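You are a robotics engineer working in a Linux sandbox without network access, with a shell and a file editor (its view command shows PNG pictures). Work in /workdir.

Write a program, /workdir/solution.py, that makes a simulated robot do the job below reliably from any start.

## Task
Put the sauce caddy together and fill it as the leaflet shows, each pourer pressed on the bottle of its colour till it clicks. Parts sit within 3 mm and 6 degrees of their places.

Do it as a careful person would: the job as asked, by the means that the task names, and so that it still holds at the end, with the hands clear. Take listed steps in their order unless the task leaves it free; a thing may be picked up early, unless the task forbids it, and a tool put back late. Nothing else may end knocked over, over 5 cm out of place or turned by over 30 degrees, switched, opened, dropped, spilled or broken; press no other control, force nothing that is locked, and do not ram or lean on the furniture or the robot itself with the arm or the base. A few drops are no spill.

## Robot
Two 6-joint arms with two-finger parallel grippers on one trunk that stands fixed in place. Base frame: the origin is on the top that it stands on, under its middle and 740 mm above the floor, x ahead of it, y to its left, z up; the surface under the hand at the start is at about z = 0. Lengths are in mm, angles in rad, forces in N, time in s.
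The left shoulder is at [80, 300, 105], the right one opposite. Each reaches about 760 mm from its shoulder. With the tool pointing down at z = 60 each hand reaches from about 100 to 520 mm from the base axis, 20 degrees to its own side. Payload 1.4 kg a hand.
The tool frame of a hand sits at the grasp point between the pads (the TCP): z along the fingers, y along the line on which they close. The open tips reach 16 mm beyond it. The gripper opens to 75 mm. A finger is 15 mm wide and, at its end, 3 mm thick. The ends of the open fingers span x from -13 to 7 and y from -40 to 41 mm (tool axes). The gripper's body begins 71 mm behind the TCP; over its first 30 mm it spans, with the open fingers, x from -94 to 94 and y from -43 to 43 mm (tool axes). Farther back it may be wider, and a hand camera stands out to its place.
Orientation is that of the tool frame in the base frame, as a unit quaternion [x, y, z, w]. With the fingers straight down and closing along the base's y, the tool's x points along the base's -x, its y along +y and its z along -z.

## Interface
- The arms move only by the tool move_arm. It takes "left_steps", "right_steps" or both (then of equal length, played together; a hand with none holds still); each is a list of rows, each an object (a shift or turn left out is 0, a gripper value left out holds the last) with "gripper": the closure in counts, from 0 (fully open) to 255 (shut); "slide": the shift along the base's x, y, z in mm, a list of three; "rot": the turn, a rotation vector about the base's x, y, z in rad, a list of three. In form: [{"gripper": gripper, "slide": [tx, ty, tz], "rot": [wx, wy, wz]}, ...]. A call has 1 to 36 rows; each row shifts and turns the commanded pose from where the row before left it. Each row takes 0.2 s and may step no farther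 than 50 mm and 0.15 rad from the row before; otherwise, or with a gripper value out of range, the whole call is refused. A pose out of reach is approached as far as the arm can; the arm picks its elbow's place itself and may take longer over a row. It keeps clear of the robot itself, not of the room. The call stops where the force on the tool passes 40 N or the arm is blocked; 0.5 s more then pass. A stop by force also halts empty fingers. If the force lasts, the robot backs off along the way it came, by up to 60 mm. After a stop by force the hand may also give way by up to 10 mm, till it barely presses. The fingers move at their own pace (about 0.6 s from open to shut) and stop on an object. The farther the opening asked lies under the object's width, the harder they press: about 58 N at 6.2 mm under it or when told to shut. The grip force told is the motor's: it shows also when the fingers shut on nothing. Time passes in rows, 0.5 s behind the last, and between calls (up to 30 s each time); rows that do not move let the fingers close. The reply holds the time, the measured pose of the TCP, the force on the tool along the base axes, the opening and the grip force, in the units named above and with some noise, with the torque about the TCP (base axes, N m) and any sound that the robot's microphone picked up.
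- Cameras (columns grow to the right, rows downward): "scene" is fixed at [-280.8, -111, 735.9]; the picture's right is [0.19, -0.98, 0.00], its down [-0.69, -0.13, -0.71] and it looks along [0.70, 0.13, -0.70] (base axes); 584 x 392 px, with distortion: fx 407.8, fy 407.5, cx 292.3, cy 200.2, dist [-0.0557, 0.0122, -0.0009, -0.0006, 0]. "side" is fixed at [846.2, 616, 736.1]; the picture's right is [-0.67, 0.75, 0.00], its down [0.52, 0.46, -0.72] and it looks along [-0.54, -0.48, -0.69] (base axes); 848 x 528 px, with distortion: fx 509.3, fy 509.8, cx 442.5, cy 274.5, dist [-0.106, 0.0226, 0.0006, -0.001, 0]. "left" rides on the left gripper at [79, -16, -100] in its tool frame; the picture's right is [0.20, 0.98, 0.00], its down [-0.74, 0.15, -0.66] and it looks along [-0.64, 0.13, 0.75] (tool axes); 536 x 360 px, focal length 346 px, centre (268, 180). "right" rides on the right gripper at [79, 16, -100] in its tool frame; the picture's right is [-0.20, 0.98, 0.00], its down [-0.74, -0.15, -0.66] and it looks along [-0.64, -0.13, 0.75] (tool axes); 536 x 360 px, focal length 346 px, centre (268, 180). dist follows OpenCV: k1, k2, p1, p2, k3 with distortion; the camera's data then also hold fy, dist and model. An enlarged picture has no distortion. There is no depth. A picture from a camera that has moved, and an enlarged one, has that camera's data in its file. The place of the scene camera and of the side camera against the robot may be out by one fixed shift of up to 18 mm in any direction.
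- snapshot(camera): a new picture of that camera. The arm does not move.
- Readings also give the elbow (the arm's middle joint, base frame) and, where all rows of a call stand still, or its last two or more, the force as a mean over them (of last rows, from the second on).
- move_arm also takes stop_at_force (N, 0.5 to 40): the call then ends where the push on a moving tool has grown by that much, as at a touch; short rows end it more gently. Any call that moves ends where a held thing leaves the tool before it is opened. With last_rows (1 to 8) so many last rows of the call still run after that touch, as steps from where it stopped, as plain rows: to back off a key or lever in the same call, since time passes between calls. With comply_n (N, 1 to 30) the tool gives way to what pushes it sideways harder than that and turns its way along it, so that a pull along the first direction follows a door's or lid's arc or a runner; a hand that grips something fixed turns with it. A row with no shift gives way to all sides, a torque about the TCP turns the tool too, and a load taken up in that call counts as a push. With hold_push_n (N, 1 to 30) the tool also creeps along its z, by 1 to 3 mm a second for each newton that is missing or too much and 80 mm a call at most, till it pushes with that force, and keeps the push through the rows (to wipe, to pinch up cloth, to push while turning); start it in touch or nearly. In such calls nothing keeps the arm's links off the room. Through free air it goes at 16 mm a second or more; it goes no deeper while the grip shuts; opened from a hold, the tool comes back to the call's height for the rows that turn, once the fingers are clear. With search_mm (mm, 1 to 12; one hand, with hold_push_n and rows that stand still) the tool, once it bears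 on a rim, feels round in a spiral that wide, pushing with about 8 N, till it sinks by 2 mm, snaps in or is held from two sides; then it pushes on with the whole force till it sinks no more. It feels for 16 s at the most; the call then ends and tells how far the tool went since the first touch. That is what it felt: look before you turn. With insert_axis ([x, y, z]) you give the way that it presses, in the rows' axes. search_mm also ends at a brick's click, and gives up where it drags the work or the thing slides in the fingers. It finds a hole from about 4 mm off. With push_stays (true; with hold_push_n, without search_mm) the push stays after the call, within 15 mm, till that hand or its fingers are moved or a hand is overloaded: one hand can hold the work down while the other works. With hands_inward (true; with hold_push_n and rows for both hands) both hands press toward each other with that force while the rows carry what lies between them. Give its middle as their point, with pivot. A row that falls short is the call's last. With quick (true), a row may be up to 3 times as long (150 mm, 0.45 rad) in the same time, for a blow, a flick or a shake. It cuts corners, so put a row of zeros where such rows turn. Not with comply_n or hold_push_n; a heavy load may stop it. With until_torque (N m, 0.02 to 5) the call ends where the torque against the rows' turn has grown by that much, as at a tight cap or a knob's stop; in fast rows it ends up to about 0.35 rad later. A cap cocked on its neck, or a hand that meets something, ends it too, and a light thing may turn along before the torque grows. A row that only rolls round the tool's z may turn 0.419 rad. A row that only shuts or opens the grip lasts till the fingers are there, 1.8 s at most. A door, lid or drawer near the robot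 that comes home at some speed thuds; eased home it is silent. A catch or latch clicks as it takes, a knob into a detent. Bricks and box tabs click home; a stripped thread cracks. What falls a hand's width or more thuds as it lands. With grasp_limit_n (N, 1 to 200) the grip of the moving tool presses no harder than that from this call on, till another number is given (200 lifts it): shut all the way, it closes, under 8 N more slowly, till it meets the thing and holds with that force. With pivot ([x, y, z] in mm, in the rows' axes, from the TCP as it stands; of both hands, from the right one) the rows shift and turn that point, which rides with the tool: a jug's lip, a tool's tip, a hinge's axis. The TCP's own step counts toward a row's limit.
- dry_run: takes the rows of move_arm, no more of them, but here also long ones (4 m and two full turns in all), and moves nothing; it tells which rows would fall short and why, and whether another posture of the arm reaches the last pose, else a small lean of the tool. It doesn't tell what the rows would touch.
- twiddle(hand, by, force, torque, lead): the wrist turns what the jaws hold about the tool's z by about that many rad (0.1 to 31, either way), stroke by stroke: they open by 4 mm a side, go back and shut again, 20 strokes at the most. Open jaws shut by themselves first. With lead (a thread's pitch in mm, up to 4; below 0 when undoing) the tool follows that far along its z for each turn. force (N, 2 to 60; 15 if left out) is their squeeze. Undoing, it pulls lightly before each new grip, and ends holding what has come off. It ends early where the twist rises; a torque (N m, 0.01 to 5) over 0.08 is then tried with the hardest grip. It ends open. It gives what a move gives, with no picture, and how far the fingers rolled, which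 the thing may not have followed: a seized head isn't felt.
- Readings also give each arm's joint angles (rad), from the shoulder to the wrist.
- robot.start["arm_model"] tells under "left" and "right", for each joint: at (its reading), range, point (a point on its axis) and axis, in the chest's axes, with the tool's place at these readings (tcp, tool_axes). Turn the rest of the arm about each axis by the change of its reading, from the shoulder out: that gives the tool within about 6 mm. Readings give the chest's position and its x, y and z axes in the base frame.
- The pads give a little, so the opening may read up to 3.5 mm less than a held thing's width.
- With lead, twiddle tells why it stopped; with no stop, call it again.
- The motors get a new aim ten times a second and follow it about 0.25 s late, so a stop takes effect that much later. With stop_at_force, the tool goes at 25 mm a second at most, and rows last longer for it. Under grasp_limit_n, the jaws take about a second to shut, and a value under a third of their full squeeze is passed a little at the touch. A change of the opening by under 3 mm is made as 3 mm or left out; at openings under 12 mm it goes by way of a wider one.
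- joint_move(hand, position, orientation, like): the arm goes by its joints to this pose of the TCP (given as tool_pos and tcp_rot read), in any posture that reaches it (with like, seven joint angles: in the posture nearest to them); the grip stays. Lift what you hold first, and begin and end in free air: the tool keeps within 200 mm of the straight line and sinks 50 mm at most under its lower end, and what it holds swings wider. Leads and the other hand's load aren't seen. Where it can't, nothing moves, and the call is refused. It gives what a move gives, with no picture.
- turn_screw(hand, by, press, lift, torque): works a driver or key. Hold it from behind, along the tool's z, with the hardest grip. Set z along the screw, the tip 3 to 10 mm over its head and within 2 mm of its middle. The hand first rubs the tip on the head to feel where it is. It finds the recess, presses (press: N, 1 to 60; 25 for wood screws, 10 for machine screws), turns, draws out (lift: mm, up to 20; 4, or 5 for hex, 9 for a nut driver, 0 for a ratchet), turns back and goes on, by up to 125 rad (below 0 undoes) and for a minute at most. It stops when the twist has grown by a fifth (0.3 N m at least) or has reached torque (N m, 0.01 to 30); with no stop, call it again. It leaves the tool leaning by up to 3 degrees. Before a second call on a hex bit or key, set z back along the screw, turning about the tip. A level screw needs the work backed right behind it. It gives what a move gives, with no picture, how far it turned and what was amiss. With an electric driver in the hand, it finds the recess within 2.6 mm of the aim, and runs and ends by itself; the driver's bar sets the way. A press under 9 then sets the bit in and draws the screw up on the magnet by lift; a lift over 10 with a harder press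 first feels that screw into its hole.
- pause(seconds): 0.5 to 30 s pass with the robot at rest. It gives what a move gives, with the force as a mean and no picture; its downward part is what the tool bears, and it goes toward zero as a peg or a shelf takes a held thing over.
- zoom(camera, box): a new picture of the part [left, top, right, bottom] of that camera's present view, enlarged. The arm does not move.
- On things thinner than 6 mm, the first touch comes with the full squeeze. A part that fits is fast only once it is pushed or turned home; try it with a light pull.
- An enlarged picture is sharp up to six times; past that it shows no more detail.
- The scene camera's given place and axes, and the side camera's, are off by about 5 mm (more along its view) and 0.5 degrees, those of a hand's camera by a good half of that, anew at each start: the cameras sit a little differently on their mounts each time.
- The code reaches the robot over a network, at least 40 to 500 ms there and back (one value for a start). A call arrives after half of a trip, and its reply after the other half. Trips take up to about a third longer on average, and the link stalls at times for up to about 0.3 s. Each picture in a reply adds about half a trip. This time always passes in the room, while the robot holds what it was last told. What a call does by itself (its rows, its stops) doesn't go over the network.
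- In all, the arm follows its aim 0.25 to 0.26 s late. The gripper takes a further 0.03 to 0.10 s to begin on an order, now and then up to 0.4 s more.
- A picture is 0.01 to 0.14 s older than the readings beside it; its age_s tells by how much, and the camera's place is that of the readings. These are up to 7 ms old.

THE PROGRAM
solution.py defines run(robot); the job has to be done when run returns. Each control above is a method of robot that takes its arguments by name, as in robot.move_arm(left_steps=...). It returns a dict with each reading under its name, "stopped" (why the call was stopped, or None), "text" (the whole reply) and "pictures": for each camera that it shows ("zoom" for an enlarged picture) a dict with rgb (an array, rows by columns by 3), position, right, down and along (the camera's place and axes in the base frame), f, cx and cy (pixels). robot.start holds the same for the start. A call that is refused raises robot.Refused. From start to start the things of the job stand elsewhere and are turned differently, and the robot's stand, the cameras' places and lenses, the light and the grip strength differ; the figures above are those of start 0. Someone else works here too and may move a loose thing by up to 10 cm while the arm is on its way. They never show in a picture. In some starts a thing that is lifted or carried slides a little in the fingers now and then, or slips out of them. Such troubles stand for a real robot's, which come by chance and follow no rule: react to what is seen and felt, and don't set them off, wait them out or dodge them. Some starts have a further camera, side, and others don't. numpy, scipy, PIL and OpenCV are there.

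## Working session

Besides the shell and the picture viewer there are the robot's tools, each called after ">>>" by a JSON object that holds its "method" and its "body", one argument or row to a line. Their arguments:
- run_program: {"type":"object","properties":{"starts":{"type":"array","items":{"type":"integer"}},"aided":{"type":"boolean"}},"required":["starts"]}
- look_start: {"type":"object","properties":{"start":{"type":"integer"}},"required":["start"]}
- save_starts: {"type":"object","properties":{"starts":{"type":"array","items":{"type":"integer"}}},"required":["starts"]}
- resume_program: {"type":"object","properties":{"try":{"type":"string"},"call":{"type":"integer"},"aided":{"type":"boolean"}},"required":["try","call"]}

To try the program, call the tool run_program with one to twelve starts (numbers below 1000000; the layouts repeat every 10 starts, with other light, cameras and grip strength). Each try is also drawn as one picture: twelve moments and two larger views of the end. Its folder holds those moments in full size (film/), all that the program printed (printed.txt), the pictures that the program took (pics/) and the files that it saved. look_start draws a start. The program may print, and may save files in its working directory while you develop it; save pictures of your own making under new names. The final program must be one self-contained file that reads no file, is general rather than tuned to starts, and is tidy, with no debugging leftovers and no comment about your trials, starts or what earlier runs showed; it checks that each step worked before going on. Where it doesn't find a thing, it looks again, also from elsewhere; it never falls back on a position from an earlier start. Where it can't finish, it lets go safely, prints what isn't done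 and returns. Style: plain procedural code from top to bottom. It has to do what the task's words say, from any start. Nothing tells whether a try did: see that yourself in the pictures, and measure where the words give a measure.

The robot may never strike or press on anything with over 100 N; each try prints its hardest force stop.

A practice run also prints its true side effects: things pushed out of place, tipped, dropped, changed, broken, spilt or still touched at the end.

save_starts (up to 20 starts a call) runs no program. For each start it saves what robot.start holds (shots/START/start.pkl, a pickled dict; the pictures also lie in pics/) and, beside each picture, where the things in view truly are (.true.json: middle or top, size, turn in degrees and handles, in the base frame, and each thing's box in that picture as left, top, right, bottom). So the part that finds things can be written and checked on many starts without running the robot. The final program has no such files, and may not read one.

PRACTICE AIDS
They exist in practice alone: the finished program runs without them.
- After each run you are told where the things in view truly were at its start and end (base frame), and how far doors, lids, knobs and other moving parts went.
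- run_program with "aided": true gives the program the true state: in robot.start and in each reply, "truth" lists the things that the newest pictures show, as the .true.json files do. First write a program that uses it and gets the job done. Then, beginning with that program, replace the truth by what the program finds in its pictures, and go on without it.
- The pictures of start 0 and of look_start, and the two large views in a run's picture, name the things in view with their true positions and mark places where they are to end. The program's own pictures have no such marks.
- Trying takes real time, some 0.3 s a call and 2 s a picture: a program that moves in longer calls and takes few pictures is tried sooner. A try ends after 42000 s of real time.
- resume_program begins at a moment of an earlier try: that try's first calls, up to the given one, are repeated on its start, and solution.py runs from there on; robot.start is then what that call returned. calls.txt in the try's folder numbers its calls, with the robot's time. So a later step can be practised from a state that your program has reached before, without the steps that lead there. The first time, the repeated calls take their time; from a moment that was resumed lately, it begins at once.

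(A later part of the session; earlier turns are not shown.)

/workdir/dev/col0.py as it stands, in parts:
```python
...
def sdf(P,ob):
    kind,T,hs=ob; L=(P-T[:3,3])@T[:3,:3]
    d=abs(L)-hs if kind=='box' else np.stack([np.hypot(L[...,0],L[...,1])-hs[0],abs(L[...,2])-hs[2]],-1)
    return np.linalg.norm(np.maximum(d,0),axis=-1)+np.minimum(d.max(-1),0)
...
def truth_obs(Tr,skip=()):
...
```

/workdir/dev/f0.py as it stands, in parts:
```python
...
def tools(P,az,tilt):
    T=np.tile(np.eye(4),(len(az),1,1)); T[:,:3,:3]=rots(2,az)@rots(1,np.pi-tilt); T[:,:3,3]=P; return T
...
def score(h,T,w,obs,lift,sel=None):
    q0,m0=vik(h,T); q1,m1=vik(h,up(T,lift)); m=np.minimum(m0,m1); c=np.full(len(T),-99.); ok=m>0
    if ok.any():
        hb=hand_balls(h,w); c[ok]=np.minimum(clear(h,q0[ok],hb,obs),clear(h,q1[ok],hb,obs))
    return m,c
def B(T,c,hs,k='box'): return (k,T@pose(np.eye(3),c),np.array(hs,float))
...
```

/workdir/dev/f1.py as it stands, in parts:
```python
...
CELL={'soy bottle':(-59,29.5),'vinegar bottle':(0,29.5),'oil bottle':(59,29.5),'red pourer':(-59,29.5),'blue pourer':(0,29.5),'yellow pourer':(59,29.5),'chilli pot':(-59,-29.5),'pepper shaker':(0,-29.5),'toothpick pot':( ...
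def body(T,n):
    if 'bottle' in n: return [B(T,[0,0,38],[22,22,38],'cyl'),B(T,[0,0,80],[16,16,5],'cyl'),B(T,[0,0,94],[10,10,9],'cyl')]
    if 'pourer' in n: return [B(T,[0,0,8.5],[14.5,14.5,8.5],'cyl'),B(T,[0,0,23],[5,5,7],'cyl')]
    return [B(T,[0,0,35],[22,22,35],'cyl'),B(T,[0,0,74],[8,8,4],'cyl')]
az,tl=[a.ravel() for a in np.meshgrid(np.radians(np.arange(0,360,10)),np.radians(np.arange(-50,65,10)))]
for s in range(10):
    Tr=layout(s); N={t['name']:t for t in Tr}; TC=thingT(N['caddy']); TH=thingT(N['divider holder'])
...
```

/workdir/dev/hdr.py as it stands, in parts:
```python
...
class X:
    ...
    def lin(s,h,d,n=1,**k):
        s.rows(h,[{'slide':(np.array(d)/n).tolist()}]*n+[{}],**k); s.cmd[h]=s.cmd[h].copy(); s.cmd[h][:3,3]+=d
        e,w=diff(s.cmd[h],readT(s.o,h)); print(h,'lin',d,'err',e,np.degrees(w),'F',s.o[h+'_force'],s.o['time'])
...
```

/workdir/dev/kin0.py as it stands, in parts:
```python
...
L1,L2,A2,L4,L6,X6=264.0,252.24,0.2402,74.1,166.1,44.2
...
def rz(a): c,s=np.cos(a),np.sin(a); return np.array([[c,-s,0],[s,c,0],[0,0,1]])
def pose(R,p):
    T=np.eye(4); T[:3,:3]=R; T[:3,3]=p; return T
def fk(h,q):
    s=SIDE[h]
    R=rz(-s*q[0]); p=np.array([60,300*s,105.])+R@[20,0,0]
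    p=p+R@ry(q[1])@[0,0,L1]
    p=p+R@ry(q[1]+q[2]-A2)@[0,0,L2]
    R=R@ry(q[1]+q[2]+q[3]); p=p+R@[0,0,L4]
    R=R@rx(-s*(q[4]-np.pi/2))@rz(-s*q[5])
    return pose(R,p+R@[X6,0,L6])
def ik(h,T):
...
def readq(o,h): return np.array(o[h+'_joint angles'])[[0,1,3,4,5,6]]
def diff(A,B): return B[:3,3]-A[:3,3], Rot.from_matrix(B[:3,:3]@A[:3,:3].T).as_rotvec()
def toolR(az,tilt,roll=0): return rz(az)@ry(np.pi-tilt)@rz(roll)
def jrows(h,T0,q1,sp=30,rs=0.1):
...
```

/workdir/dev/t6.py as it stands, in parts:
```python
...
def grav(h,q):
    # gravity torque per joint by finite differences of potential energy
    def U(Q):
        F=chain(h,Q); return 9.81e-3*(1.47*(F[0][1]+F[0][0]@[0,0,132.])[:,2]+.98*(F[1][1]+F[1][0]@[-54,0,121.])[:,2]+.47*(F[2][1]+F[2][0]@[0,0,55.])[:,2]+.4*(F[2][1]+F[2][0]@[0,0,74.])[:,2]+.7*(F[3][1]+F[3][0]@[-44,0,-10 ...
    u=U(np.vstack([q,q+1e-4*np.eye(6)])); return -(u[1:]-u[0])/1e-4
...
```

```bash
cd /workdir/dev; sed -i 's/^for s in range(10):/for s in (range(10) if __name__=="__main__" else []):/' f1.py; cat > f2.py <<'EOF'
from f1 import *
# per arm: caddy at distance r from the arm base, yaw relative to the radial direction
h='left'
az,tl=[a.ravel() for a in np.meshgrid(np.radians(np.arange(0,360,10)),np.radians(np.arange(-50,65,10)))]
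def sym(v): return '#' if v>=8 else '+' if v>3 else '.'
print('cols: r=300..580 step 40; groups: soy vin oil | red blue yel | chi pep too ; value= smallest |tilt|/10 that scores >=7')
for yaw in range(0,360,15):
    rows={n:'' for n in CELL}
    for r in range(300,581,40):
        TC=pose(rz(np.radians(yaw)),[60+r,300,0]); fixed=[B(TC,[0,0,23],[93.5,64,23]),B(TC,[0,0,81],[45,3,75])]; O={}
        for n,(x,y) in CELL.items():
            z0=6+(96 if 'pourer' in n else 0); gz,w,lift=(97,20,46) if 'bottle' in n else (18,29,14) if 'pourer' in n else (62,44,46)
            obs=fixed+sum(O.values(),[]); S=TC@pose(np.eye(3),[x,y,z0])
            m,c=score(h,tools(S[:3,3]+[0,0,gz],az,tl),w+6,obs,lift); b=np.minimum(m,c*2)>=7
            rows[n]+=str(int(round(np.degrees(abs(tl[b]).min())/10))) if b.any() else '.'
            O[n]=body(S,n)
    print('%3d'%yaw,' '.join(rows.values()))
EOF
time python3 f2.py
```

```text
cols: r=300..580 step 40; groups: soy vin oil | red blue yel | chi pep too ; value= smallest |tilt|/10 that scores >=7
  0 00111234 01122356 11234566 00001223 0011234. 0122356. 00000123 000..... 00......
 15 00111233 01122345 11234556 00001123 0001234. 01123566 00000124 000..... 01......
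 30 10112223 01112345 11234556 00001223 00012345 01123556 00001234 001..... 01......
 45 10111223 01112345 11234455 00001123 00011234 00123455 0000124. 00...... 011.....
 60 10112233 01112344 11123445 00001223 00011234 00123345 00014... 001..... 011.....
 75 00112234 11112234 01123344 00011233 11111244 00012344 0011.... 0....... 011.....
 90 01122334 22222234 01122334 00012234 44444444 00012234 001..... 011..... 001.....
105 01123344 11112234 00112234 00012344 11111244 00011233 011..... 0....... 0011....
120 11123445 01112344 10112233 00123345 00011234 00001223 011..... 001..... 00014...
135 11234455 01112345 10111223 00123455 00011234 00001123 011..... 00...... 0001124.
150 11234556 01112345 10112223 01123556 00012345 00001223 011..... 001..... 00001234
165 11234556 01122345 00111233 01123566 0001234. 00001123 011..... 000..... 00000124
180 11234566 01122356 00111234 0122356. 0011234. 00001223 0013.... 00011... 00000123
195 1123456. 11123456 00112234 0122345. 00112... 00001234 001234.. 00001235 00000123
210 12234... 1122345. 01112345 112234.. 0112.... 00011245 0011346. 00001235 00000123
225 12233... 11335... 01123455 1122345. 0112.... 00012246 00012455 22555555 44444444
240 11223... 11...... 11122456 112234.. 01122... 00112356 00012355 55555555 22224444
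255 112235.. 11...... 1112356. 1122345. 01122... 0012235. 00001344 55555555 11111134
270 112235.. 11...... 112235.. 0112334. 11122... 0112334. 00001234 55555555 00001234
285 1112356. 11...... 112235.. 0012235. 01122... 1122345. 01111134 55555555 00001344
300 11122456 11...... 11223... 00112356 01122... 112234.. 22224444 11111555 00012355
315 01123455 1166.... 12233... 00012246 0112.... 1122345. 11111124 00011234 0001246.
330 01112345 112666.. 12236... 00011245 0112.... 112234.. 00000123 00001235 001134..
345 00112234 11123566 112356.. 00001234 00112... 0122345. 00000123 00002... 001.....
real	0m26.440s
user	0m25.785s
sys	0m0.705s
```

```bash
cd /workdir/dev; cat e3.py; cat > e4.py <<'EOF'
def run(robot):
    x=X(robot); Tr=robot.start['truth']; O=truth_obs(Tr); rng=np.random.default_rng(1); D=[]
    def rec(tag,q): D.append((tag,h,q.copy(),readq(x.o,h),np.array(x.o[h+'_force']),x.o['time'],x.o.get(h+'_mean force')))
    def goq(q,tag,still=0):
        T=fk(h,q); x.rows(h,jrows(h,x.cmd[h],q)+[{}]*still); x.cmd[h]=T; rec(tag,q)
    for h in ('right','left'):
        x.lin(h,[-40,0,10],2)
        q0=np.array([.15 if h=='right' else -.2,-.1,1.3,1.1,1.57,0]); goq(q0,'init')
        if h=='right': continue
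        for k in range(14):
            q=q0+rng.uniform(-1,1,6)*[.2,.35,.2,.3,.5,.8]+[0,.25,0,0,0,0]
            if fk(h,q)[2,3]<200: continue
            goq(q,'big')
            if k<3:
                x.o=robot.pause(seconds=1); rec('pause',q)
            for j in range(3):
                q=q+rng.choice([-1,1],6)*np.radians([3,3,3,4,5,5])*(1 if j<2 else .3); goq(q,'small')
        for i in range(24):
            q=q+np.radians(.25)*(1 if i<10 else -1); goq(q,'ramp')
        best=None
        for a in np.arange(-.6,1.2,.1):
            T=pose(toolR(a,.35),[60+330*np.cos(a),300+330*np.sin(a),40]); c=min(sdf(T[:3,3],o) for o in O)
            if best is None or min(c,140)-abs(a)>best[0]: best=(min(c,140)-abs(a),T)
        T=best[1].copy(); T[2,3]=170; x.rows(h,[{'gripper':255}]); goq(ik(h,T),'big'); T[2,3]=90; goq(ik(h,T),'big'); T[2,3]=40; goq(ik(h,T),'big')
        for z in list(range(36,-20,-4))+list(range(-16,40,8)):
            T[2,3]=z; goq(ik(h,T),'press',2)
            if abs(x.o[h+'_force'][2])>30 and z<0: pass
            if x.o['stopped']: break
    pickle.dump(D,open('log.pkl','wb'))
EOF
cat kin0.py hdr.py col0.py e4.py > ../solution.py
```

```text
def run(robot):
    x=X(robot); R=np.radians; Tr=robot.start['truth']; h='left'
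    g=lambda n:[t for t in Tr if t['name']==n][0]
    def rows(h,rows,**k):
        for i in range(0,len(rows),36):
            x.o=robot.move_arm(**{h+'_steps':rows[i:i+36]},**k)
            if x.o['stopped']: print('stopped',x.o['stopped'])
    x.rows=rows
    x.rows(h,[{'gripper':255}])
    x.go(h,pose(toolR(R(40),R(30)),[250,450,230]))
    C=np.array(g('caddy')['centre']); 
    x.go(h,pose(toolR(R(-30),R(30)),[C[0],C[1],200])); x.go(h,pose(toolR(R(-30),R(10)),[C[0],C[1],120]))
    x.lin(h,[0,0,-80],4)
    for i in range(7): x.lin(h,[-10,19,0],2)
    x.lin(h,[3,-6,60],2)
    x.go(h,pose(toolR(R(-30),R(30)),[300,230,200]))
    t=g('divider holder'); T=pose(rz(R(t['yaw'])),t['centre']); p=(T@[30,-30,0,1])[:3]; p[2]=120
    x.go(h,pose(toolR(R(27),R(35)),p+[-80,-30,90]));x.go(h,pose(toolR(R(27),R(35)),p))
    x.lin(h,[0,0,-88],4)
    for i in range(7): x.lin(h,-T[:3,1]*13,2)
    x.lin(h,T[:3,1]*10); x.lin(h,[0,0,70],3)
```

>>> {"method": "run_program", "body": {
  "starts": [12,21,33,45,57],
  "aided": true
}}

```text
start 12: the program ran to its end; ended at 89 s after 75 calls; force stops 1, the hardest at 42 N; side effects: none; picture: runs/010_start12/film.png
truly, at the start (base frame, mm): caddy middle [334.0, 119.0, 23.0], turned 121.0 degrees; divider middle [508.0, 488.0, 25.0], turned -153.0 degrees; divider middle [535.0, 435.0, 25.0], turned -153.0 degrees; handle board middle [562.0, 381.0, 80.0], turned -153.0 degrees; soy bottle middle [436.0, 13.0, 52.0], turned 124.0 degrees; vinegar bottle middle [53.0, -70.0, 52.0], turned -40.0 degrees; oil bottle middle [455.0, 277.0, 52.0], turned 172.0 degrees; chilli pot middle [246.0, 28.0, 39.0], turned 139.0 degrees; pepper shaker middle [178.0, -92.0, 39.0], turned 116.0 degrees; toothpick pot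 middle [255.0, 328.0, 35.0], turned 64.0 degrees; red pourer middle [158.0, -10.0, 15.0], turned -81.0 degrees; blue pourer middle [348.0, 323.0, 15.0], turned 151.0 degrees; yellow pourer middle [351.0, -93.0, 15.0], turned 53.0 degrees; leaflet middle [567.0, -70.0, 133.0], turned -137.0 degrees; divider holder middle [535.0, 435.0, 9.0], turned -153.0 degrees
truly, at the end (base frame, mm): caddy middle [334.0, 119.0, 23.0], turned 121.0 degrees; divider middle [508.0, 488.0, 25.0], turned -153.0 degrees; divider middle [535.0, 435.0, 25.0], turned -153.0 degrees; handle board middle [562.0, 381.0, 80.0], turned -153.0 degrees; soy bottle middle [436.0, 13.0, 52.0], turned 124.0 degrees; vinegar bottle middle [53.0, -70.0, 52.0], turned -40.0 degrees; oil bottle middle [455.0, 277.0, 52.0], turned 172.0 degrees; chilli pot middle [246.0, 28.0, 39.0], turned 139.0 degrees; pepper shaker middle [178.0, -92.0, 39.0], turned 116.0 degrees; toothpick pot middle [255.0, 328.0, 35.0], turned 64.0 degrees; red pourer middle [158.0, -10.0, 15.0], turned -81.0 degrees; blue pourer middle [348.0, 323.0, 15.0], turned 151.0 degrees; yellow pourer middle [351.0, -93.0, 15.0], turned 53.0 degrees; divider holder middle [535.0, 435.0, 9.0], turned -153.0 degrees; leaflet middle [567.0, -70.0, 133.0], turned -137.0 degrees
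right lin [-40, 0, 10] err [0.4 0.8 0.1] [-0.   -0.    0.11] F [1.3, 0.0, 1.1] 1.2
left lin [-40, 0, 10] err [0.6 0.2 0.3] [0.23 0.11 0.11] F [1.2, 0.9, 0.9] 4.9
  ! None [('left_mean force', [-1.75, -0.29, -1.89]), ('right_mean force', [0.28, -0.03, 0.23])]
  ! None [('left_mean force', [-0.63, -0.22, 0.33]), ('right_mean force', [0.07, -0.05, -0.08])]
  ! None [('left_mean force', [-0.35, -0.39, 1.05]), ('right_mean force', [-0.21, -0.22, 0.33])]
  ! None [('left_mean force', [0.26, -0.2, 1.21]), ('right_mean force', [-0.2, 0.22, 0.49])]
  ! None [('left_mean force', [0.05, -0.61, 0.94]), ('right_mean force', [-0.01, -0.18, -0.12])]
  ! None [('left_mean force', [-1.32, -1.32, -0.14]), ('right_mean force', [0.14, -0.05, 0.05])]
  ! None [('left_mean force', [-0.24, 0.49, 11.38]), ('right_mean force', [-0.24, -0.08, 0.33])]
  ! None [('left_mean force', [-2.4, -1.63, 20.74]), ('right_mean force', [-0.01, 0.02, -0.05])]
  ! None [('left_mean force', [-3.67, -2.82, 26.32]), ('right_mean force', [0.25, 0.29, 0.2])]
  ! None [('left_mean force', [-6.15, -4.26, 31.9]), ('right_mean force', [-0.16, 0.2, -0.35])]
  ! stopped in row 3 (left hand): the force on the tool passed its limit at 42 N (the readings are from after the stop); the commanded pose is now the measured one [('left_mean force', [-6.9, -5.53, 39.91]), ('right_mean force', [-0.21, 0.57, -0.01]), ('stops so far', '1, the hardest at 42 N'), ('stopped in row 3 (left hand)', 'the force on the tool passed its limit at 42 N (the readings are from after the stop); the commanded pose is now the measured one')]

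start 21: the program ran to its end; ended at 109 s after 75 calls; force stops 1, the hardest at 41 N; side effects: none; picture: runs/010_start21/film.png
truly, at the start (base frame, mm): caddy middle [453.0, -60.0, 23.0], turned 30.0 degrees; divider middle [747.0, -49.0, 25.0], turned 166.0 degrees; divider middle [732.0, -108.0, 25.0], turned 166.0 degrees; handle board middle [717.0, -166.0, 80.0], turned 166.0 degrees; soy bottle middle [89.0, -8.0, 52.0], turned -177.0 degrees; vinegar bottle middle [249.0, 49.0, 52.0], turned -118.0 degrees; oil bottle middle [201.0, -106.0, 52.0], turned -159.0 degrees; chilli pot middle [273.0, -204.0, 39.0], turned -128.0 degrees; pepper shaker middle [365.0, 96.0, 39.0], turned 12.0 degrees; toothpick pot middle [71.0, -101.0, 35.0], turned -26.0 degrees; red pourer middle [272.0, 159.0, 15.0], turned 152.0 degrees; blue pourer middle [544.0, 77.0, 15.0], turned 118.0 degrees; yellow pourer middle [272.0, -36.0, 15.0], turned 123.0 degrees; leaflet middle [514.0, -360.0, 133.0], turned -178.0 degrees; divider holder middle [732.0, -108.0, 9.0], turned 166.0 degrees
truly, at the end (base frame, mm): caddy middle [453.0, -60.0, 23.0], turned 30.0 degrees; divider middle [747.0, -49.0, 25.0], turned 166.0 degrees; divider middle [732.0, -108.0, 25.0], turned 166.0 degrees; handle board middle [717.0, -166.0, 80.0], turned 166.0 degrees; soy bottle middle [89.0, -8.0, 52.0], turned -177.0 degrees; vinegar bottle middle [249.0, 49.0, 52.0], turned -118.0 degrees; oil bottle middle [201.0, -106.0, 52.0], turned -159.0 degrees; chilli pot middle [273.0, -204.0, 39.0], turned -128.0 degrees; pepper shaker middle [365.0, 96.0, 39.0], turned 12.0 degrees; toothpick pot middle [71.0, -101.0, 35.0], turned -26.0 degrees; red pourer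 middle [272.0, 159.0, 15.0], turned 152.0 degrees; blue pourer middle [544.0, 77.0, 15.0], turned 118.0 degrees; yellow pourer middle [272.0, -36.0, 15.0], turned 123.0 degrees; leaflet middle [514.0, -360.0, 133.0], turned -178.0 degrees
right lin [-40, 0, 10] err [-0.7 -0.9 -0.4] [-0.    0.23  0.12] F [2.1, -1.8, 1.9] 1.4
left lin [-40, 0, 10] err [ 0.   0.2 -0.5] [-0.    0.23  0.11] F [1.4, -0.3, 0.6] 5.6
  ! None [('left_mean force', [-0.07, 0.05, -0.04]), ('right_mean force', [-0.26, 0.0, 0.3])]
  ! None [('left_mean force', [-0.45, -0.34, 1.02]), ('right_mean force', [0.12, 0.37, -0.31])]
  ! None [('left_mean force', [-0.15, -0.32, 0.95]), ('right_mean force', [0.16, -0.03, 0.26])]
  ! None [('left_mean force', [0.86, -0.04, 1.07]), ('right_mean force', [0.13, 0.05, 0.21])]
  ! None [('left_mean force', [0.16, -0.02, 1.1]), ('right_mean force', [0.05, -0.02, 0.11])]
  ! None [('left_mean force', [-0.43, -0.04, 1.05]), ('right_mean force', [0.04, 0.32, -0.22])]
  ! None [('left_mean force', [-0.1, -0.3, 10.7]), ('right_mean force', [-0.16, 0.2, 0.34])]
  ! None [('left_mean force', [-2.37, 0.02, 19.87]), ('right_mean force', [-0.26, 0.16, 0.02])]
  ! None [('left_mean force', [-4.49, -0.21, 26.29]), ('right_mean force', [0.24, -0.1, -0.08])]
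  ! None [('left_mean force', [-5.68, -0.12, 30.55]), ('right_mean force', [0.16, -0.2, 0.43])]
  ! stopped in row 3 (left hand): the force on the tool passed its limit at 41 N (the readings are from after the stop); the commanded pose is now the measured one [('left_mean force', [-9.26, -0.35, 39.25]), ('right_mean force', [-0.64, -0.29, -0.04]), ('stops so far', '1, the hardest at 41 N'), ('stopped in row 3 (left hand)', 'the force on the tool passed its limit at 41 N (the readings are from after the stop); the commanded pose is now the measured one')]

start 33: the program ran to its end; ended at 112 s after 76 calls; force stops 1, the hardest at 41 N; side effects: none; picture: runs/010_start33/film.png
truly, at the start (base frame, mm): caddy middle [437.0, 26.0, 23.0], turned -89.0 degrees; divider middle [715.0, 93.0, 25.0], turned 166.0 degrees; divider middle [701.0, 34.0, 25.0], turned 166.0 degrees; handle board middle [686.0, -24.0, 80.0], turned 166.0 degrees; soy bottle middle [306.0, -21.0, 52.0], turned 30.0 degrees; vinegar bottle middle [316.0, 73.0, 52.0], turned 111.0 degrees; oil bottle middle [211.0, -113.0, 52.0], turned -89.0 degrees; chilli pot middle [384.0, 201.0, 39.0], turned -35.0 degrees; pepper shaker middle [232.0, 119.0, 39.0], turned -113.0 degrees; toothpick pot middle [21.0, -151.0, 35.0], turned -124.0 degrees; red pourer middle [1.0, 92.0, 15.0], turned -65.0 degrees; blue pourer middle [160.0, 131.0, 15.0], turned 91.0 degrees; yellow pourer middle [185.0, 4.0, 15.0], turned -152.0 degrees; leaflet middle [354.0, -351.0, 133.0], turned -174.0 degrees; divider holder middle [701.0, 34.0, 9.0], turned 166.0 degrees
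truly, at the end (base frame, mm): caddy middle [437.0, 26.0, 23.0], turned -89.0 degrees; divider middle [715.0, 93.0, 25.0], turned 166.0 degrees; divider middle [701.0, 34.0, 25.0], turned 166.0 degrees; handle board middle [686.0, -24.0, 80.0], turned 166.0 degrees; soy bottle middle [306.0, -21.0, 52.0], turned 30.0 degrees; vinegar bottle middle [316.0, 73.0, 52.0], turned 111.0 degrees; oil bottle middle [211.0, -113.0, 52.0], turned -89.0 degrees; chilli pot middle [384.0, 201.0, 39.0], turned -35.0 degrees; pepper shaker middle [232.0, 119.0, 39.0], turned -113.0 degrees; toothpick pot middle [21.0, -151.0, 35.0], turned -124.0 degrees; red pourer middle [1.0, 92.0, 15.0], turned -65.0 degrees; blue pourer middle [160.0, 131.0, 15.0], turned 91.0 degrees; yellow pourer middle [185.0, 4.0, 15.0], turned -152.0 degrees; leaflet middle [354.0, -351.0, 133.0], turned -174.0 degrees
right lin [-40, 0, 10] err [-0.1 -1.5  0. ] [0. 0. 0.] F [2.2, 0.0, 0.8] 1.3
left lin [-40, 0, 10] err [ 0.7  0.4 -0.7] [-0.    0.23 -0.  ] F [2.4, 0.1, 0.9] 5.6
  ! None [('left_mean force', [-0.17, -0.06, -0.09]), ('right_mean force', [-0.03, 0.08, 0.08])]
  ! None [('left_mean force', [-0.27, 0.28, 1.13]), ('right_mean force', [0.09, 0.34, -0.1])]
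  ! None [('left_mean force', [-0.22, 0.03, 0.52]), ('right_mean force', [-0.29, 0.09, -0.06])]
  ! None [('left_mean force', [0.88, 0.18, 0.98]), ('right_mean force', [0.19, -0.08, 0.21])]
  ! None [('left_mean force', [0.0, 0.41, 1.35]), ('right_mean force', [0.27, 0.29, 0.12])]
  ! None [('left_mean force', [-0.06, 0.33, 0.96]), ('right_mean force', [0.07, 0.41, 0.11])]
  ! None [('left_mean force', [0.31, 0.43, 0.96]), ('right_mean force', [-0.37, 0.06, 0.04])]
  ! None [('left_mean force', [-0.43, 0.4, 9.91]), ('right_mean force', [-0.02, -0.02, 0.29])]
  ! None [('left_mean force', [-3.08, 0.3, 19.88]), ('right_mean force', [-0.13, 0.19, -0.04])]
  ! None [('left_mean force', [-5.63, 0.14, 25.66]), ('right_mean force', [-0.16, 0.01, 0.09])]
  ! None [('left_mean force', [-7.52, -1.25, 32.32]), ('right_mean force', [0.01, 0.27, 0.1])]
  ! stopped in row 3 (left hand): the force on the tool passed its limit at 41 N (the readings are from after the stop); the commanded pose is now the measured one [('left_mean force', [-12.23, -2.39, 37.77]), ('right_mean force', [-0.35, 0.2, 0.47]), ('stops so far', '1, the hardest at 41 N'), ('stopped in row 3 (left hand)', 'the force on the tool passed its limit at 41 N (the readings are from after the stop); the commanded pose is now the measured one')]

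start 45: the program ran to its end; ended at 97 s after 75 calls; force stops 1, the hardest at 44 N; side effects: none; picture: runs/010_start45/film.png
truly, at the start (base frame, mm): caddy middle [428.0, 27.0, 23.0], turned -177.0 degrees; divider middle [640.0, 167.0, 25.0], turned -158.0 degrees; divider middle [662.0, 112.0, 25.0], turned -158.0 degrees; handle board middle [685.0, 56.0, 80.0], turned -158.0 degrees; soy bottle middle [289.0, -153.0, 52.0], turned -91.0 degrees; vinegar bottle middle [190.0, -256.0, 52.0], turned 95.0 degrees; oil bottle middle [201.0, -113.0, 52.0], turned 130.0 degrees; chilli pot middle [235.0, 41.0, 39.0], turned -162.0 degrees; pepper shaker middle [88.0, 87.0, 39.0], turned -136.0 degrees; toothpick pot middle [283.0, -57.0, 35.0], turned -60.0 degrees; red pourer middle [316.0, 301.0, 15.0], turned 126.0 degrees; blue pourer middle [410.0, 210.0, 15.0], turned -11.0 degrees; yellow pourer middle [204.0, -50.0, 15.0], turned 98.0 degrees; leaflet middle [567.0, -286.0, 133.0], turned -172.0 degrees; divider holder middle [662.0, 112.0, 9.0], turned -158.0 degrees
truly, at the end (base frame, mm): caddy middle [428.0, 27.0, 23.0], turned -177.0 degrees; divider middle [640.0, 167.0, 25.0], turned -158.0 degrees; divider middle [662.0, 112.0, 25.0], turned -158.0 degrees; handle board middle [685.0, 56.0, 80.0], turned -158.0 degrees; soy bottle middle [289.0, -153.0, 52.0], turned -91.0 degrees; vinegar bottle middle [190.0, -256.0, 52.0], turned 95.0 degrees; oil bottle middle [201.0, -113.0, 52.0], turned 130.0 degrees; chilli pot middle [235.0, 41.0, 39.0], turned -162.0 degrees; pepper shaker middle [88.0, 87.0, 39.0], turned -136.0 degrees; toothpick pot middle [283.0, -57.0, 35.0], turned -60.0 degrees; red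 pourer middle [316.0, 301.0, 15.0], turned 126.0 degrees; blue pourer middle [410.0, 210.0, 15.0], turned -11.0 degrees; yellow pourer middle [204.0, -50.0, 15.0], turned 98.0 degrees; leaflet middle [567.0, -286.0, 133.0], turned -172.0 degrees
right lin [-40, 0, 10] err [-0.1 -1.2 -0.8] [-0.    0.11  0.11] F [1.6, 0.7, 0.0] 1.3
left lin [-40, 0, 10] err [-0.5 -0.1 -0.2] [ 0.    0.23 -0.12] F [2.4, 0.0, 1.3] 5.2
  ! None [('left_mean force', [-0.45, 0.15, -0.32]), ('right_mean force', [0.17, 0.12, 0.39])]
  ! None [('left_mean force', [-0.3, 0.35, 1.13]), ('right_mean force', [-0.25, -0.19, -0.06])]
  ! None [('left_mean force', [-0.37, 0.19, 1.03]), ('right_mean force', [-0.07, 0.19, 0.01])]
  ! None [('left_mean force', [-0.21, 0.43, 0.66]), ('right_mean force', [0.24, 0.24, 0.05])]
  ! None [('left_mean force', [-0.01, 0.06, 0.87]), ('right_mean force', [0.15, -0.49, 0.31])]
  ! None [('left_mean force', [0.55, 0.27, 3.82]), ('right_mean force', [-0.07, 0.03, 0.12])]
  ! None [('left_mean force', [-0.39, 0.76, 13.46]), ('right_mean force', [0.01, -0.12, -0.01])]
  ! None [('left_mean force', [-2.36, -0.94, 22.37]), ('right_mean force', [0.16, -0.05, 0.0])]
  ! None [('left_mean force', [-3.37, -1.97, 27.04]), ('right_mean force', [0.25, -0.46, -0.02])]
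  ! None [('left_mean force', [-6.55, -3.45, 32.79]), ('right_mean force', [0.11, 0.1, -0.01])]
  ! stopped in row 2 (left hand): the force on the tool passed its limit at 44 N (the readings are from after the stop); the commanded pose is now the measured one [('stops so far', '1, the hardest at 44 N'), ('stopped in row 2 (left hand)', 'the force on the tool passed its limit at 44 N (the readings are from after the stop); the commanded pose is now the measured one')]

start 57: the program ran to its end; ended at 87 s after 76 calls; force stops 1, the hardest at 49 N; side effects: none; picture: runs/010_start57/film.png
truly, at the start (base frame, mm): caddy middle [401.0, -17.0, 23.0], turned 173.0 degrees; divider middle [725.0, 81.0, 25.0], turned 173.0 degrees; divider middle [717.0, 22.0, 25.0], turned 173.0 degrees; handle board middle [710.0, -38.0, 80.0], turned 173.0 degrees; soy bottle middle [575.0, -59.0, 52.0], turned -152.0 degrees; vinegar bottle middle [-64.0, -125.0, 52.0], turned -42.0 degrees; oil bottle middle [348.0, 111.0, 52.0], turned 15.0 degrees; chilli pot middle [181.0, -169.0, 39.0], turned -90.0 degrees; pepper shaker middle [117.0, -83.0, 39.0], turned -52.0 degrees; toothpick pot middle [204.0, 13.0, 35.0], turned -160.0 degrees; red pourer middle [53.0, 99.0, 15.0], turned 154.0 degrees; blue pourer middle [371.0, -143.0, 15.0], turned -154.0 degrees; yellow pourer middle [357.0, 223.0, 15.0], turned -7.0 degrees; leaflet middle [428.0, -352.0, 133.0], turned 178.0 degrees; divider holder middle [717.0, 22.0, 9.0], turned 173.0 degrees
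truly, at the end (base frame, mm): caddy middle [401.0, -17.0, 23.0], turned 173.0 degrees; divider middle [725.0, 81.0, 25.0], turned 173.0 degrees; divider middle [717.0, 22.0, 25.0], turned 173.0 degrees; handle board middle [710.0, -38.0, 80.0], turned 173.0 degrees; soy bottle middle [575.0, -59.0, 52.0], turned -152.0 degrees; vinegar bottle middle [-64.0, -125.0, 52.0], turned -42.0 degrees; oil bottle middle [348.0, 111.0, 52.0], turned 15.0 degrees; chilli pot middle [181.0, -169.0, 39.0], turned -90.0 degrees; pepper shaker middle [117.0, -83.0, 39.0], turned -52.0 degrees; toothpick pot middle [204.0, 13.0, 35.0], turned -160.0 degrees; red pourer middle [53.0, 99.0, 15.0], turned 154.0 degrees; blue pourer middle [371.0, -143.0, 15.0], turned -154.0 degrees; yellow pourer middle [357.0, 223.0, 15.0], turned -7.0 degrees; leaflet middle [428.0, -352.0, 133.0], turned 178.0 degrees
right lin [-40, 0, 10] err [ 1.5 -0.2 -0.6] [ 0.12 -0.11  0.11] F [1.3, 0.1, 0.7] 1.2
left lin [-40, 0, 10] err [ 1.  -0.8 -0.1] [-0.    0.23 -0.  ] F [2.4, 1.2, 0.9] 4.9
  ! None [('left_mean force', [0.38, 0.05, 0.13]), ('right_mean force', [-0.04, -0.04, 0.0])]
  ! None [('left_mean force', [-0.24, -0.35, 1.0]), ('right_mean force', [0.04, 0.23, -0.05])]
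  ! None [('left_mean force', [-0.44, -0.38, 1.0]), ('right_mean force', [-0.03, 0.36, -0.16])]
  ! None [('left_mean force', [0.05, 0.08, 0.93]), ('right_mean force', [0.16, 0.04, 0.1])]
  ! None [('left_mean force', [-0.11, -0.34, 1.02]), ('right_mean force', [0.29, 0.26, 0.39])]
  ! None [('left_mean force', [-0.31, -0.22, 1.09]), ('right_mean force', [0.02, 0.06, 0.26])]
  ! None [('left_mean force', [0.23, -0.04, 0.88]), ('right_mean force', [0.3, 0.02, 0.02])]
  ! None [('left_mean force', [-2.89, -0.89, 10.66]), ('right_mean force', [-0.01, 0.36, 0.32])]
  ! None [('left_mean force', [-3.21, -1.44, 21.98]), ('right_mean force', [0.01, 0.17, 0.12])]
  ! None [('left_mean force', [-4.32, -2.16, 26.48]), ('right_mean force', [0.11, -0.27, 0.06])]
  ! None [('left_mean force', [-9.18, -2.8, 33.24]), ('right_mean force', [-0.22, -0.14, 0.08])]
  ! stopped in row 2 (left hand): the force on the tool passed its limit at 49 N (the readings are from after the stop); the commanded pose is now the measured one [('stops so far', '1, the hardest at 49 N'), ('stopped in row 2 (left hand)', 'the force on the tool passed its limit at 49 N (the readings are from after the stop); the commanded pose is now the measured one')]
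```

```bash
cd /workdir/dev; cat > t8.py <<'EOF'
from t6 import *
for s in (12,21,33,45,57):
    D=[d for d in pickle.load(open(f'../runs/010_start{s}/log.pkl','rb')) if d[1]=='left']
    rows=[(np.degrees(b[3]-b[2]),np.sign(b[2]-a[2]),grav('left',b[2]),b[0]) for a,b in zip(D,D[1:]) if b[0] in('big','small') and (abs(b[2]-a[2])>.03).all()]
    E=np.array([r[0] for r in rows]); S=np.array([r[1] for r in rows]); G=np.array([r[2] for r in rows])
    out=[]
    for j in range(6):
        A=np.c_[S[:,j],G[:,j]]; c=np.linalg.lstsq(A+1e-9,E[:,j],rcond=1e-3)[0]; out.append('%.2f/%.2f(%.2f)'%(c[0],c[1],(E[:,j]-A@c).std()))
    print(s,len(rows),' '.join(out))
    if s in(12,):
        for d in D:
            if d[0]=='ramp' and 0: print(d[0],np.degrees(d[3]-d[2]))
        print(np.degrees(np.array([d[3]-d[2] for d in D if d[0]=='ramp'])[[0,1,2,3,5,9,10,11,12,13,15,23]]))
    if s in (12,57):
      for d in [d for d in D if d[0]=='press'][3:]:
        e,w=diff(fk('left',d[2]),fk('left',d[3])); print('  z %.0f'%fk('left',d[2])[2,3],np.degrees(d[3]-d[2]),e,np.degrees(w),d[4])
EOF
python3 t8.py
```

```text
12 22 -0.05/0.00(0.23) -0.17/-0.01(0.38) 0.28/-0.03(0.47) -0.12/0.20(0.28) -0.22/0.24(0.18) -0.14/0.00(0.19)
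[[ 0.26 -0.22  0.39 -0.29  0.28  0.17]
 [ 0.13 -0.07 -0.14 -0.02  0.03 -0.08]
 [ 0.28  0.2  -0.22  0.24  0.18  0.36]
 [ 0.2  -0.16  0.44 -0.35 -0.01  0.11]
 [ 0.04 -0.15  0.12 -0.11 -0.11  0.01]
 [-0.1  -0.17 -0.14 -0.13 -0.08 -0.13]
 [ 0.09  0.25 -0.4   0.29  0.17  0.06]
 [ 0.34  0.21 -0.38  0.37  0.42  0.31]
 [ 0.25 -0.4   0.61 -0.19  0.38 -0.07]
 [ 0.1   0.14 -0.57  0.58  0.29  0.18]
 [ 0.2   0.12 -0.36  0.39  0.21  0.11]
 [ 0.14 -0.46  0.73 -0.24  0.09 -0.01]]
  z 24 [ 0.11 -0.24  0.25  0.13  0.18  0.  ] [-1.22 -1.19  0.02] [ 0.04  0.22 -0.05] [ 0.1 -0.1  1.3]
  z 20 [ 0.   -0.21 -0.02  0.49  0.18  0.  ] [-1.56 -0.62  0.91] [-0.03  0.3   0.06] [-1.5 -0.7 -0.7]
  z 16 [ 0.11 -0.48 -0.35  1.08  0.18  0.  ] [-1.22 -1.19  3.45] [-0.03  0.3  -0.05] [ 0.2  1.3 11.2]
  z 12 [ 0.   -0.99 -0.6   1.73  0.18  0.  ] [-1.92 -0.92  6.93] [0.04 0.22 0.06] [-1.3 -1.5 20.7]
  z 8 [ 0.   -1.29 -0.72  2.15  0.18 -0.11] [-2.31 -1.14  8.79] [ 0.07  0.24 -0.04] [-2.8 -2.2 26.3]
  z 4 [ 0.11 -1.43 -0.95  3.03  0.18 -0.11] [-3.39 -2.9   9.97] [-0.26  0.64 -0.16] [-6.1 -3.6 31.9]
  z 0 [ 0.   -2.56 -1.73  4.03  0.13 -0.11] [-1.74 -0.87 18.95] [ 0.29 -0.1  -0.06] [-2.7 -2.1 17. ]
21 22 -0.05/0.00(0.11) -0.10/0.00(0.14) 0.02/-0.01(0.23) -0.08/0.08(0.17) -0.13/0.28(0.19) -0.19/0.00(0.11)
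33 22 -0.03/0.00(0.15) -0.05/-0.04(0.21) -0.06/0.04(0.34) -0.12/-0.02(0.20) -0.17/0.68(0.21) -0.10/0.00(0.15)
45 22 -0.01/0.00(0.17) -0.11/-0.01(0.22) 0.13/0.01(0.27) -0.12/0.05(0.26) -0.14/0.60(0.23) -0.16/0.00(0.17)
57 22 -0.09/0.00(0.20) -0.13/0.00(0.17) 0.03/0.00(0.32) -0.20/0.03(0.25) -0.14/0.65(0.22) -0.13/0.00(0.21)
  z 24 [ 0.29 -0.01 -0.03  0.24  0.53  0.29] [-0.66 -0.56  0.06] [0.32 0.3  0.16] [-0.1  0.3  0.3]
  z 20 [ 0.17 -0.21 -0.02  0.26  0.53  0.29] [-0.69  0.12  1.07] [0.37 0.14 0.28] [0.5 0.4 0.7]
  z 16 [ 0.17 -0.08 -0.17  0.28  0.53  0.29] [-0.07  0.31  1.05] [0.37 0.14 0.28] [ 0.2 -1.3  0. ]
  z 12 [ 0.17 -0.25 -0.6   1.16  0.53  0.29] [-0.85  0.07  3.32] [0.29 0.41 0.28] [-3.2 -0.2 10.5]
  z 8 [ 0.17 -0.77 -0.95  1.75  0.53  0.29] [-0.3   0.24  7.38] [0.37 0.14 0.28] [-3.8 -0.8 22.2]
  z 4 [ 0.11 -1.09 -0.55  1.83  0.41  0.17] [-2.44 -0.33  7.1 ] [0.26 0.28 0.19] [-3.9 -2.2 26.6]
  z 0 [ 0.17 -1.47 -0.93  2.66  0.41  0.17] [-2.65 -0.73 10.34] [0.24 0.34 0.13] [-8.3 -3.9 32.1]
  z -4 [ 0.29 -2.61 -1.65  3.77  0.3   0.4 ] [-0.59 -1.32 18.98] [ 0.28 -0.43  0.19] [-3.1 -0.9 17.4]
```

```bash
cd /workdir/dev; cat > t8.py <<'EOF'
from t6 import *
for s in (12,21,57):
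    D=[d for d in pickle.load(open(f'../runs/010_start{s}/log.pkl','rb')) if d[1]=='left']
    print(s)
    for a,d in zip(D,D[1:]):
        if d[0]=='pause' or (d[0]=='ramp' and s!=21):
            e,w=diff(fk('left',d[2]),fk('left',d[3])); print('  ',d[0],'%.1f'%d[5],'cmd step',diff(fk('left',a[2]),fk('left',d[2]))[0].round(1),'moved',diff(fk('left',a[3]),fk('left',d[3]))[0].round(1),'err',e.round(1),np.degrees(w).round(1))
    E=np.array([np.r_[diff(fk('left',d[2]),fk('left',d[3]))] for d in D if d[0] in('big','small')]); print(E.std(0)*[1,1,1,57,57,57],E.mean(0)*[1,1,1,57,57,57])
EOF
python3 t8.py
```

```text
12
   pause 11.5 cmd step [0. 0. 0.] moved [-0.4 -0.  -0.3] err [2.7 0.6 0.8] [ 0.1  0.3 -0.2]
   ramp 50.6 cmd step [ 0.4 -1.1 -3.4] moved [ 0.2 -0.8 -3.8] err [ 0.1 -1.2 -0.1] [ 0.1 -0.2  0. ]
   ramp 51.4 cmd step [ 0.4 -1.2 -3.4] moved [ 0.5 -0.7 -1.9] err [ 0.2 -0.7  1.4] [ 0.1 -0.2 -0.2]
   ramp 52.3 cmd step [ 0.3 -1.2 -3.4] moved [ 0.8 -2.  -5.2] err [ 0.7 -1.5 -0.4] [-0.1  0.   0.1]
   ramp 53.1 cmd step [ 0.3 -1.2 -3.4] moved [ 0.3 -1.  -3.9] err [ 0.7 -1.3 -0.9] [-0.1 -0.1 -0.1]
   ramp 54.1 cmd step [ 0.2 -1.2 -3.3] moved [-0.3 -0.7 -2.9] err [ 0.2 -0.8 -0.5] [ 0.1 -0.2 -0.1]
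   ramp 54.9 cmd step [ 0.2 -1.2 -3.3] moved [ 0.  -0.9 -2.5] err [-0.  -0.6  0.3] [-0.1 -0.2 -0.1]
   ramp 56.0 cmd step [ 0.2 -1.2 -3.3] moved [ 0.3 -1.7 -4.1] err [ 0.1 -1.1 -0.5] [ 0.1 -0.1  0. ]
   ramp 56.8 cmd step [ 0.1 -1.2 -3.3] moved [-0.4 -0.9 -2.3] err [-0.4 -0.8  0.5] [-0.  -0.1 -0. ]
   ramp 57.7 cmd step [ 0.1 -1.2 -3.2] moved [-0.2 -1.  -3.2] err [-0.7 -0.7  0.4] [ 0.2 -0.2 -0.1]
   ramp 58.5 cmd step [ 0.1 -1.2 -3.2] moved [ 0.6 -0.  -1.6] err [-0.2  0.5  2.1] [ 0.1 -0.4 -0. ]
   ramp 59.4 cmd step [-0.1  1.2  3.2] moved [0.5 0.5 1.6] err [ 0.4 -0.2  0.4] [0.1 0.1 0.1]
   ramp 60.2 cmd step [-0.1  1.2  3.2] moved [-0.2 -0.   3.4] err [ 0.3 -1.4  0.6] [0.1 0.1 0.1]
   ramp 61.0 cmd step [-0.1  1.2  3.3] moved [-1.8  1.7  2.5] err [-1.3 -0.9 -0.2] [ 0.3  0.1 -0. ]
   ramp 61.8 cmd step [-0.2  1.2  3.3] moved [0.2 1.9 5. ] err [-0.9 -0.2  1.6] [0.1 0.1 0.2]
   ramp 62.6 cmd step [-0.2  1.2  3.3] moved [0.7 0.6 2.2] err [-0.  -0.8  0.4] [-0.1  0.2  0.3]
   ramp 63.5 cmd step [-0.2  1.2  3.3] moved [-0.5  1.1  3.6] err [-0.2 -0.9  0.7] [0.1 0.1 0. ]
   ramp 64.3 cmd step [-0.3  1.2  3.4] moved [0.3 1.  1.8] err [ 0.3 -1.1 -0.8] [0.1 0.2 0.1]
   ramp 65.1 cmd step [-0.3  1.2  3.4] moved [-0.6  1.6  4.5] err [ 0.  -0.7  0.3] [0.2 0.3 0.3]
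   ramp 66.0 cmd step [-0.4  1.2  3.4] moved [-0.4 -0.1  3.5] err [ 0.  -2.   0.4] [ 0.   0.1 -0. ]
   ramp 66.8 cmd step [-0.4  1.1  3.4] moved [-0.7  1.5  3. ] err [-0.3 -1.6 -0. ] [0.1 0.1 0.2]
   ramp 67.6 cmd step [-0.4  1.1  3.5] moved [-0.7  1.1  3.9] err [-0.5 -1.7  0.4] [0.2 0.1 0.4]
   ramp 68.5 cmd step [-0.5  1.1  3.5] moved [-0.3  0.9  2.4] err [-0.4 -1.9 -0.7] [-0.  -0.1  0. ]
   ramp 69.3 cmd step [-0.5  1.1  3.5] moved [-0.9  1.   3.8] err [-0.8 -2.  -0.4] [ 0.  -0.1  0.2]
   ramp 70.2 cmd step [-0.5  1.1  3.5] moved [-1.   2.1  3.1] err [-1.2 -0.9 -0.8] [ 0.1  0.  -0.1]
[1.57 1.44 1.09 0.23 0.21 0.21] [-0.32 -0.16  0.26  0.05  0.04 -0.03]
21
   pause 12.1 cmd step [0. 0. 0.] moved [0. 0. 0.] err [-0.1 -0.2 -0. ] [-0.2  0.3 -0. ]
[0.71 0.69 0.73 0.21 0.16 0.19] [-0.13 -0.73  0.03 -0.02  0.05  0.  ]
57
   pause 10.5 cmd step [0. 0. 0.] moved [-0.3 -0.3 -0.4] err [-0.3 -0.2  1.1] [-0.2 -0.  -0. ]
   ramp 49.4 cmd step [ 0.4 -1.1 -3.4] moved [ 0.8 -0.6 -3.9] err [ 0.5 -0.4 -0.6] [-0.3  0.  -0. ]
   ramp 50.2 cmd step [ 0.4 -1.2 -3.4] moved [ 0.5 -1.1 -2.7] err [ 0.7 -0.4  0.1] [-0.1 -0.  -0.2]
   ramp 51.0 cmd step [ 0.3 -1.2 -3.4] moved [-0.6 -0.6 -4.3] err [-0.3  0.2 -0.8] [-0.2 -0.1  0. ]
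   ramp 51.8 cmd step [ 0.3 -1.2 -3.4] moved [ 0.7 -0.8 -3.3] err [ 0.1  0.5 -0.8] [ 0.  -0.1 -0. ]
   ramp 52.6 cmd step [ 0.2 -1.2 -3.3] moved [ 0.7 -1.7 -2.8] err [ 0.6 -0.  -0.2] [-0.2 -0.2  0. ]
   ramp 53.4 cmd step [ 0.2 -1.2 -3.3] moved [ 0.4 -0.7 -3. ] err [0.8 0.5 0.1] [ 0.1 -0.2 -0.1]
   ramp 54.2 cmd step [ 0.2 -1.2 -3.3] moved [ 0.1 -1.  -3.5] err [ 0.7  0.7 -0.2] [ 0.1 -0.2  0.2]
   ramp 55.0 cmd step [ 0.1 -1.2 -3.3] moved [-0.5 -1.9 -2.7] err [ 0.1 -0.1  0.4] [-0.1 -0.3 -0.1]
   ramp 55.8 cmd step [ 0.1 -1.2 -3.2] moved [ 0.6 -1.8 -4.1] err [ 0.6 -0.6 -0.4] [ 0.2 -0.2 -0.3]
   ramp 56.6 cmd step [ 0.1 -1.2 -3.2] moved [-0.6 -1.4 -3.7] err [-0.  -0.8 -0.9] [-0.  -0.2 -0. ]
   ramp 57.4 cmd step [-0.1  1.2  3.2] moved [-0.5  2.   3.2] err [-0.4 -0.1 -1. ] [0.1 0.2 0.2]
   ramp 58.2 cmd step [-0.1  1.2  3.2] moved [-0.1  0.7  3.6] err [-0.4 -0.5 -0.5] [0.2 0.2 0.4]
   ramp 59.0 cmd step [-0.1  1.2  3.3] moved [-0.   0.5  4.1] err [-0.3 -1.2  0.3] [0.1 0.1 0.1]
   ramp 59.8 cmd step [-0.2  1.2  3.3] moved [0.1 1.2 2.5] err [-0.1 -1.2 -0.5] [0.1 0.2 0.3]
   ramp 60.6 cmd step [-0.2  1.2  3.3] moved [0.4 1.  2.8] err [ 0.5 -1.4 -1. ] [-0.1  0.   0.4]
   ramp 61.5 cmd step [-0.2  1.2  3.3] moved [-1.2  2.   3.9] err [-0.4 -0.6 -0.5] [0.  0.1 0.1]
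   ramp 62.3 cmd step [-0.3  1.2  3.4] moved [-0.3  0.7  2.1] err [-0.5 -1.1 -1.7] [0.  0.3 0.3]
   ramp 63.1 cmd step [-0.3  1.2  3.4] moved [-0.4  1.3  4.2] err [-0.5 -0.9 -0.9] [ 0.2  0.3 -0. ]
   ramp 63.9 cmd step [-0.4  1.2  3.4] moved [-0.7  1.5  2.7] err [-0.8 -0.6 -1.6] [-0.   0.4  0.2]
   ramp 64.7 cmd step [-0.4  1.1  3.4] moved [0.2 1.3 4.9] err [-0.2 -0.4 -0.1] [ 0.2 -0.1  0.3]
   ramp 65.5 cmd step [-0.4  1.1  3.5] moved [-0.7  1.2  2.6] err [-0.5 -0.4 -1. ] [0.2 0.4 0. ]
   ramp 66.3 cmd step [-0.5  1.1  3.5] moved [-0.5  0.7  5.5] err [-0.5 -0.8  1.1] [0.  0.  0.2]
   ramp 67.1 cmd step [-0.5  1.1  3.5] moved [-0.4  1.9  1.7] err [-0.4 -0.1 -0.7] [0.  0.4 0.5]
   ramp 67.9 cmd step [-0.5  1.1  3.5] moved [-0.2  1.3  3.7] err [-0.1  0.1 -0.5] [0.2 0.3 0.3]
[0.71 1.17 0.8  0.26 0.2  0.17] [ 0.08 -0.44 -0.24  0.05  0.07  0.07]
```

```bash
cd /workdir
python3 - <<'EOF'
import pickle,cv2,numpy as np
ims=[pickle.load(open(f'shots/{s}/start.pkl','rb'))['pictures']['scene']['rgb'][:,:,::-1] for s in (1,2,3,6,7,9,12,15,16)]
cv2.imwrite('m.png',np.vstack([np.hstack(ims[i:i+3]) for i in (0,3,6)]))
EOF
```

```text
(no output)
```

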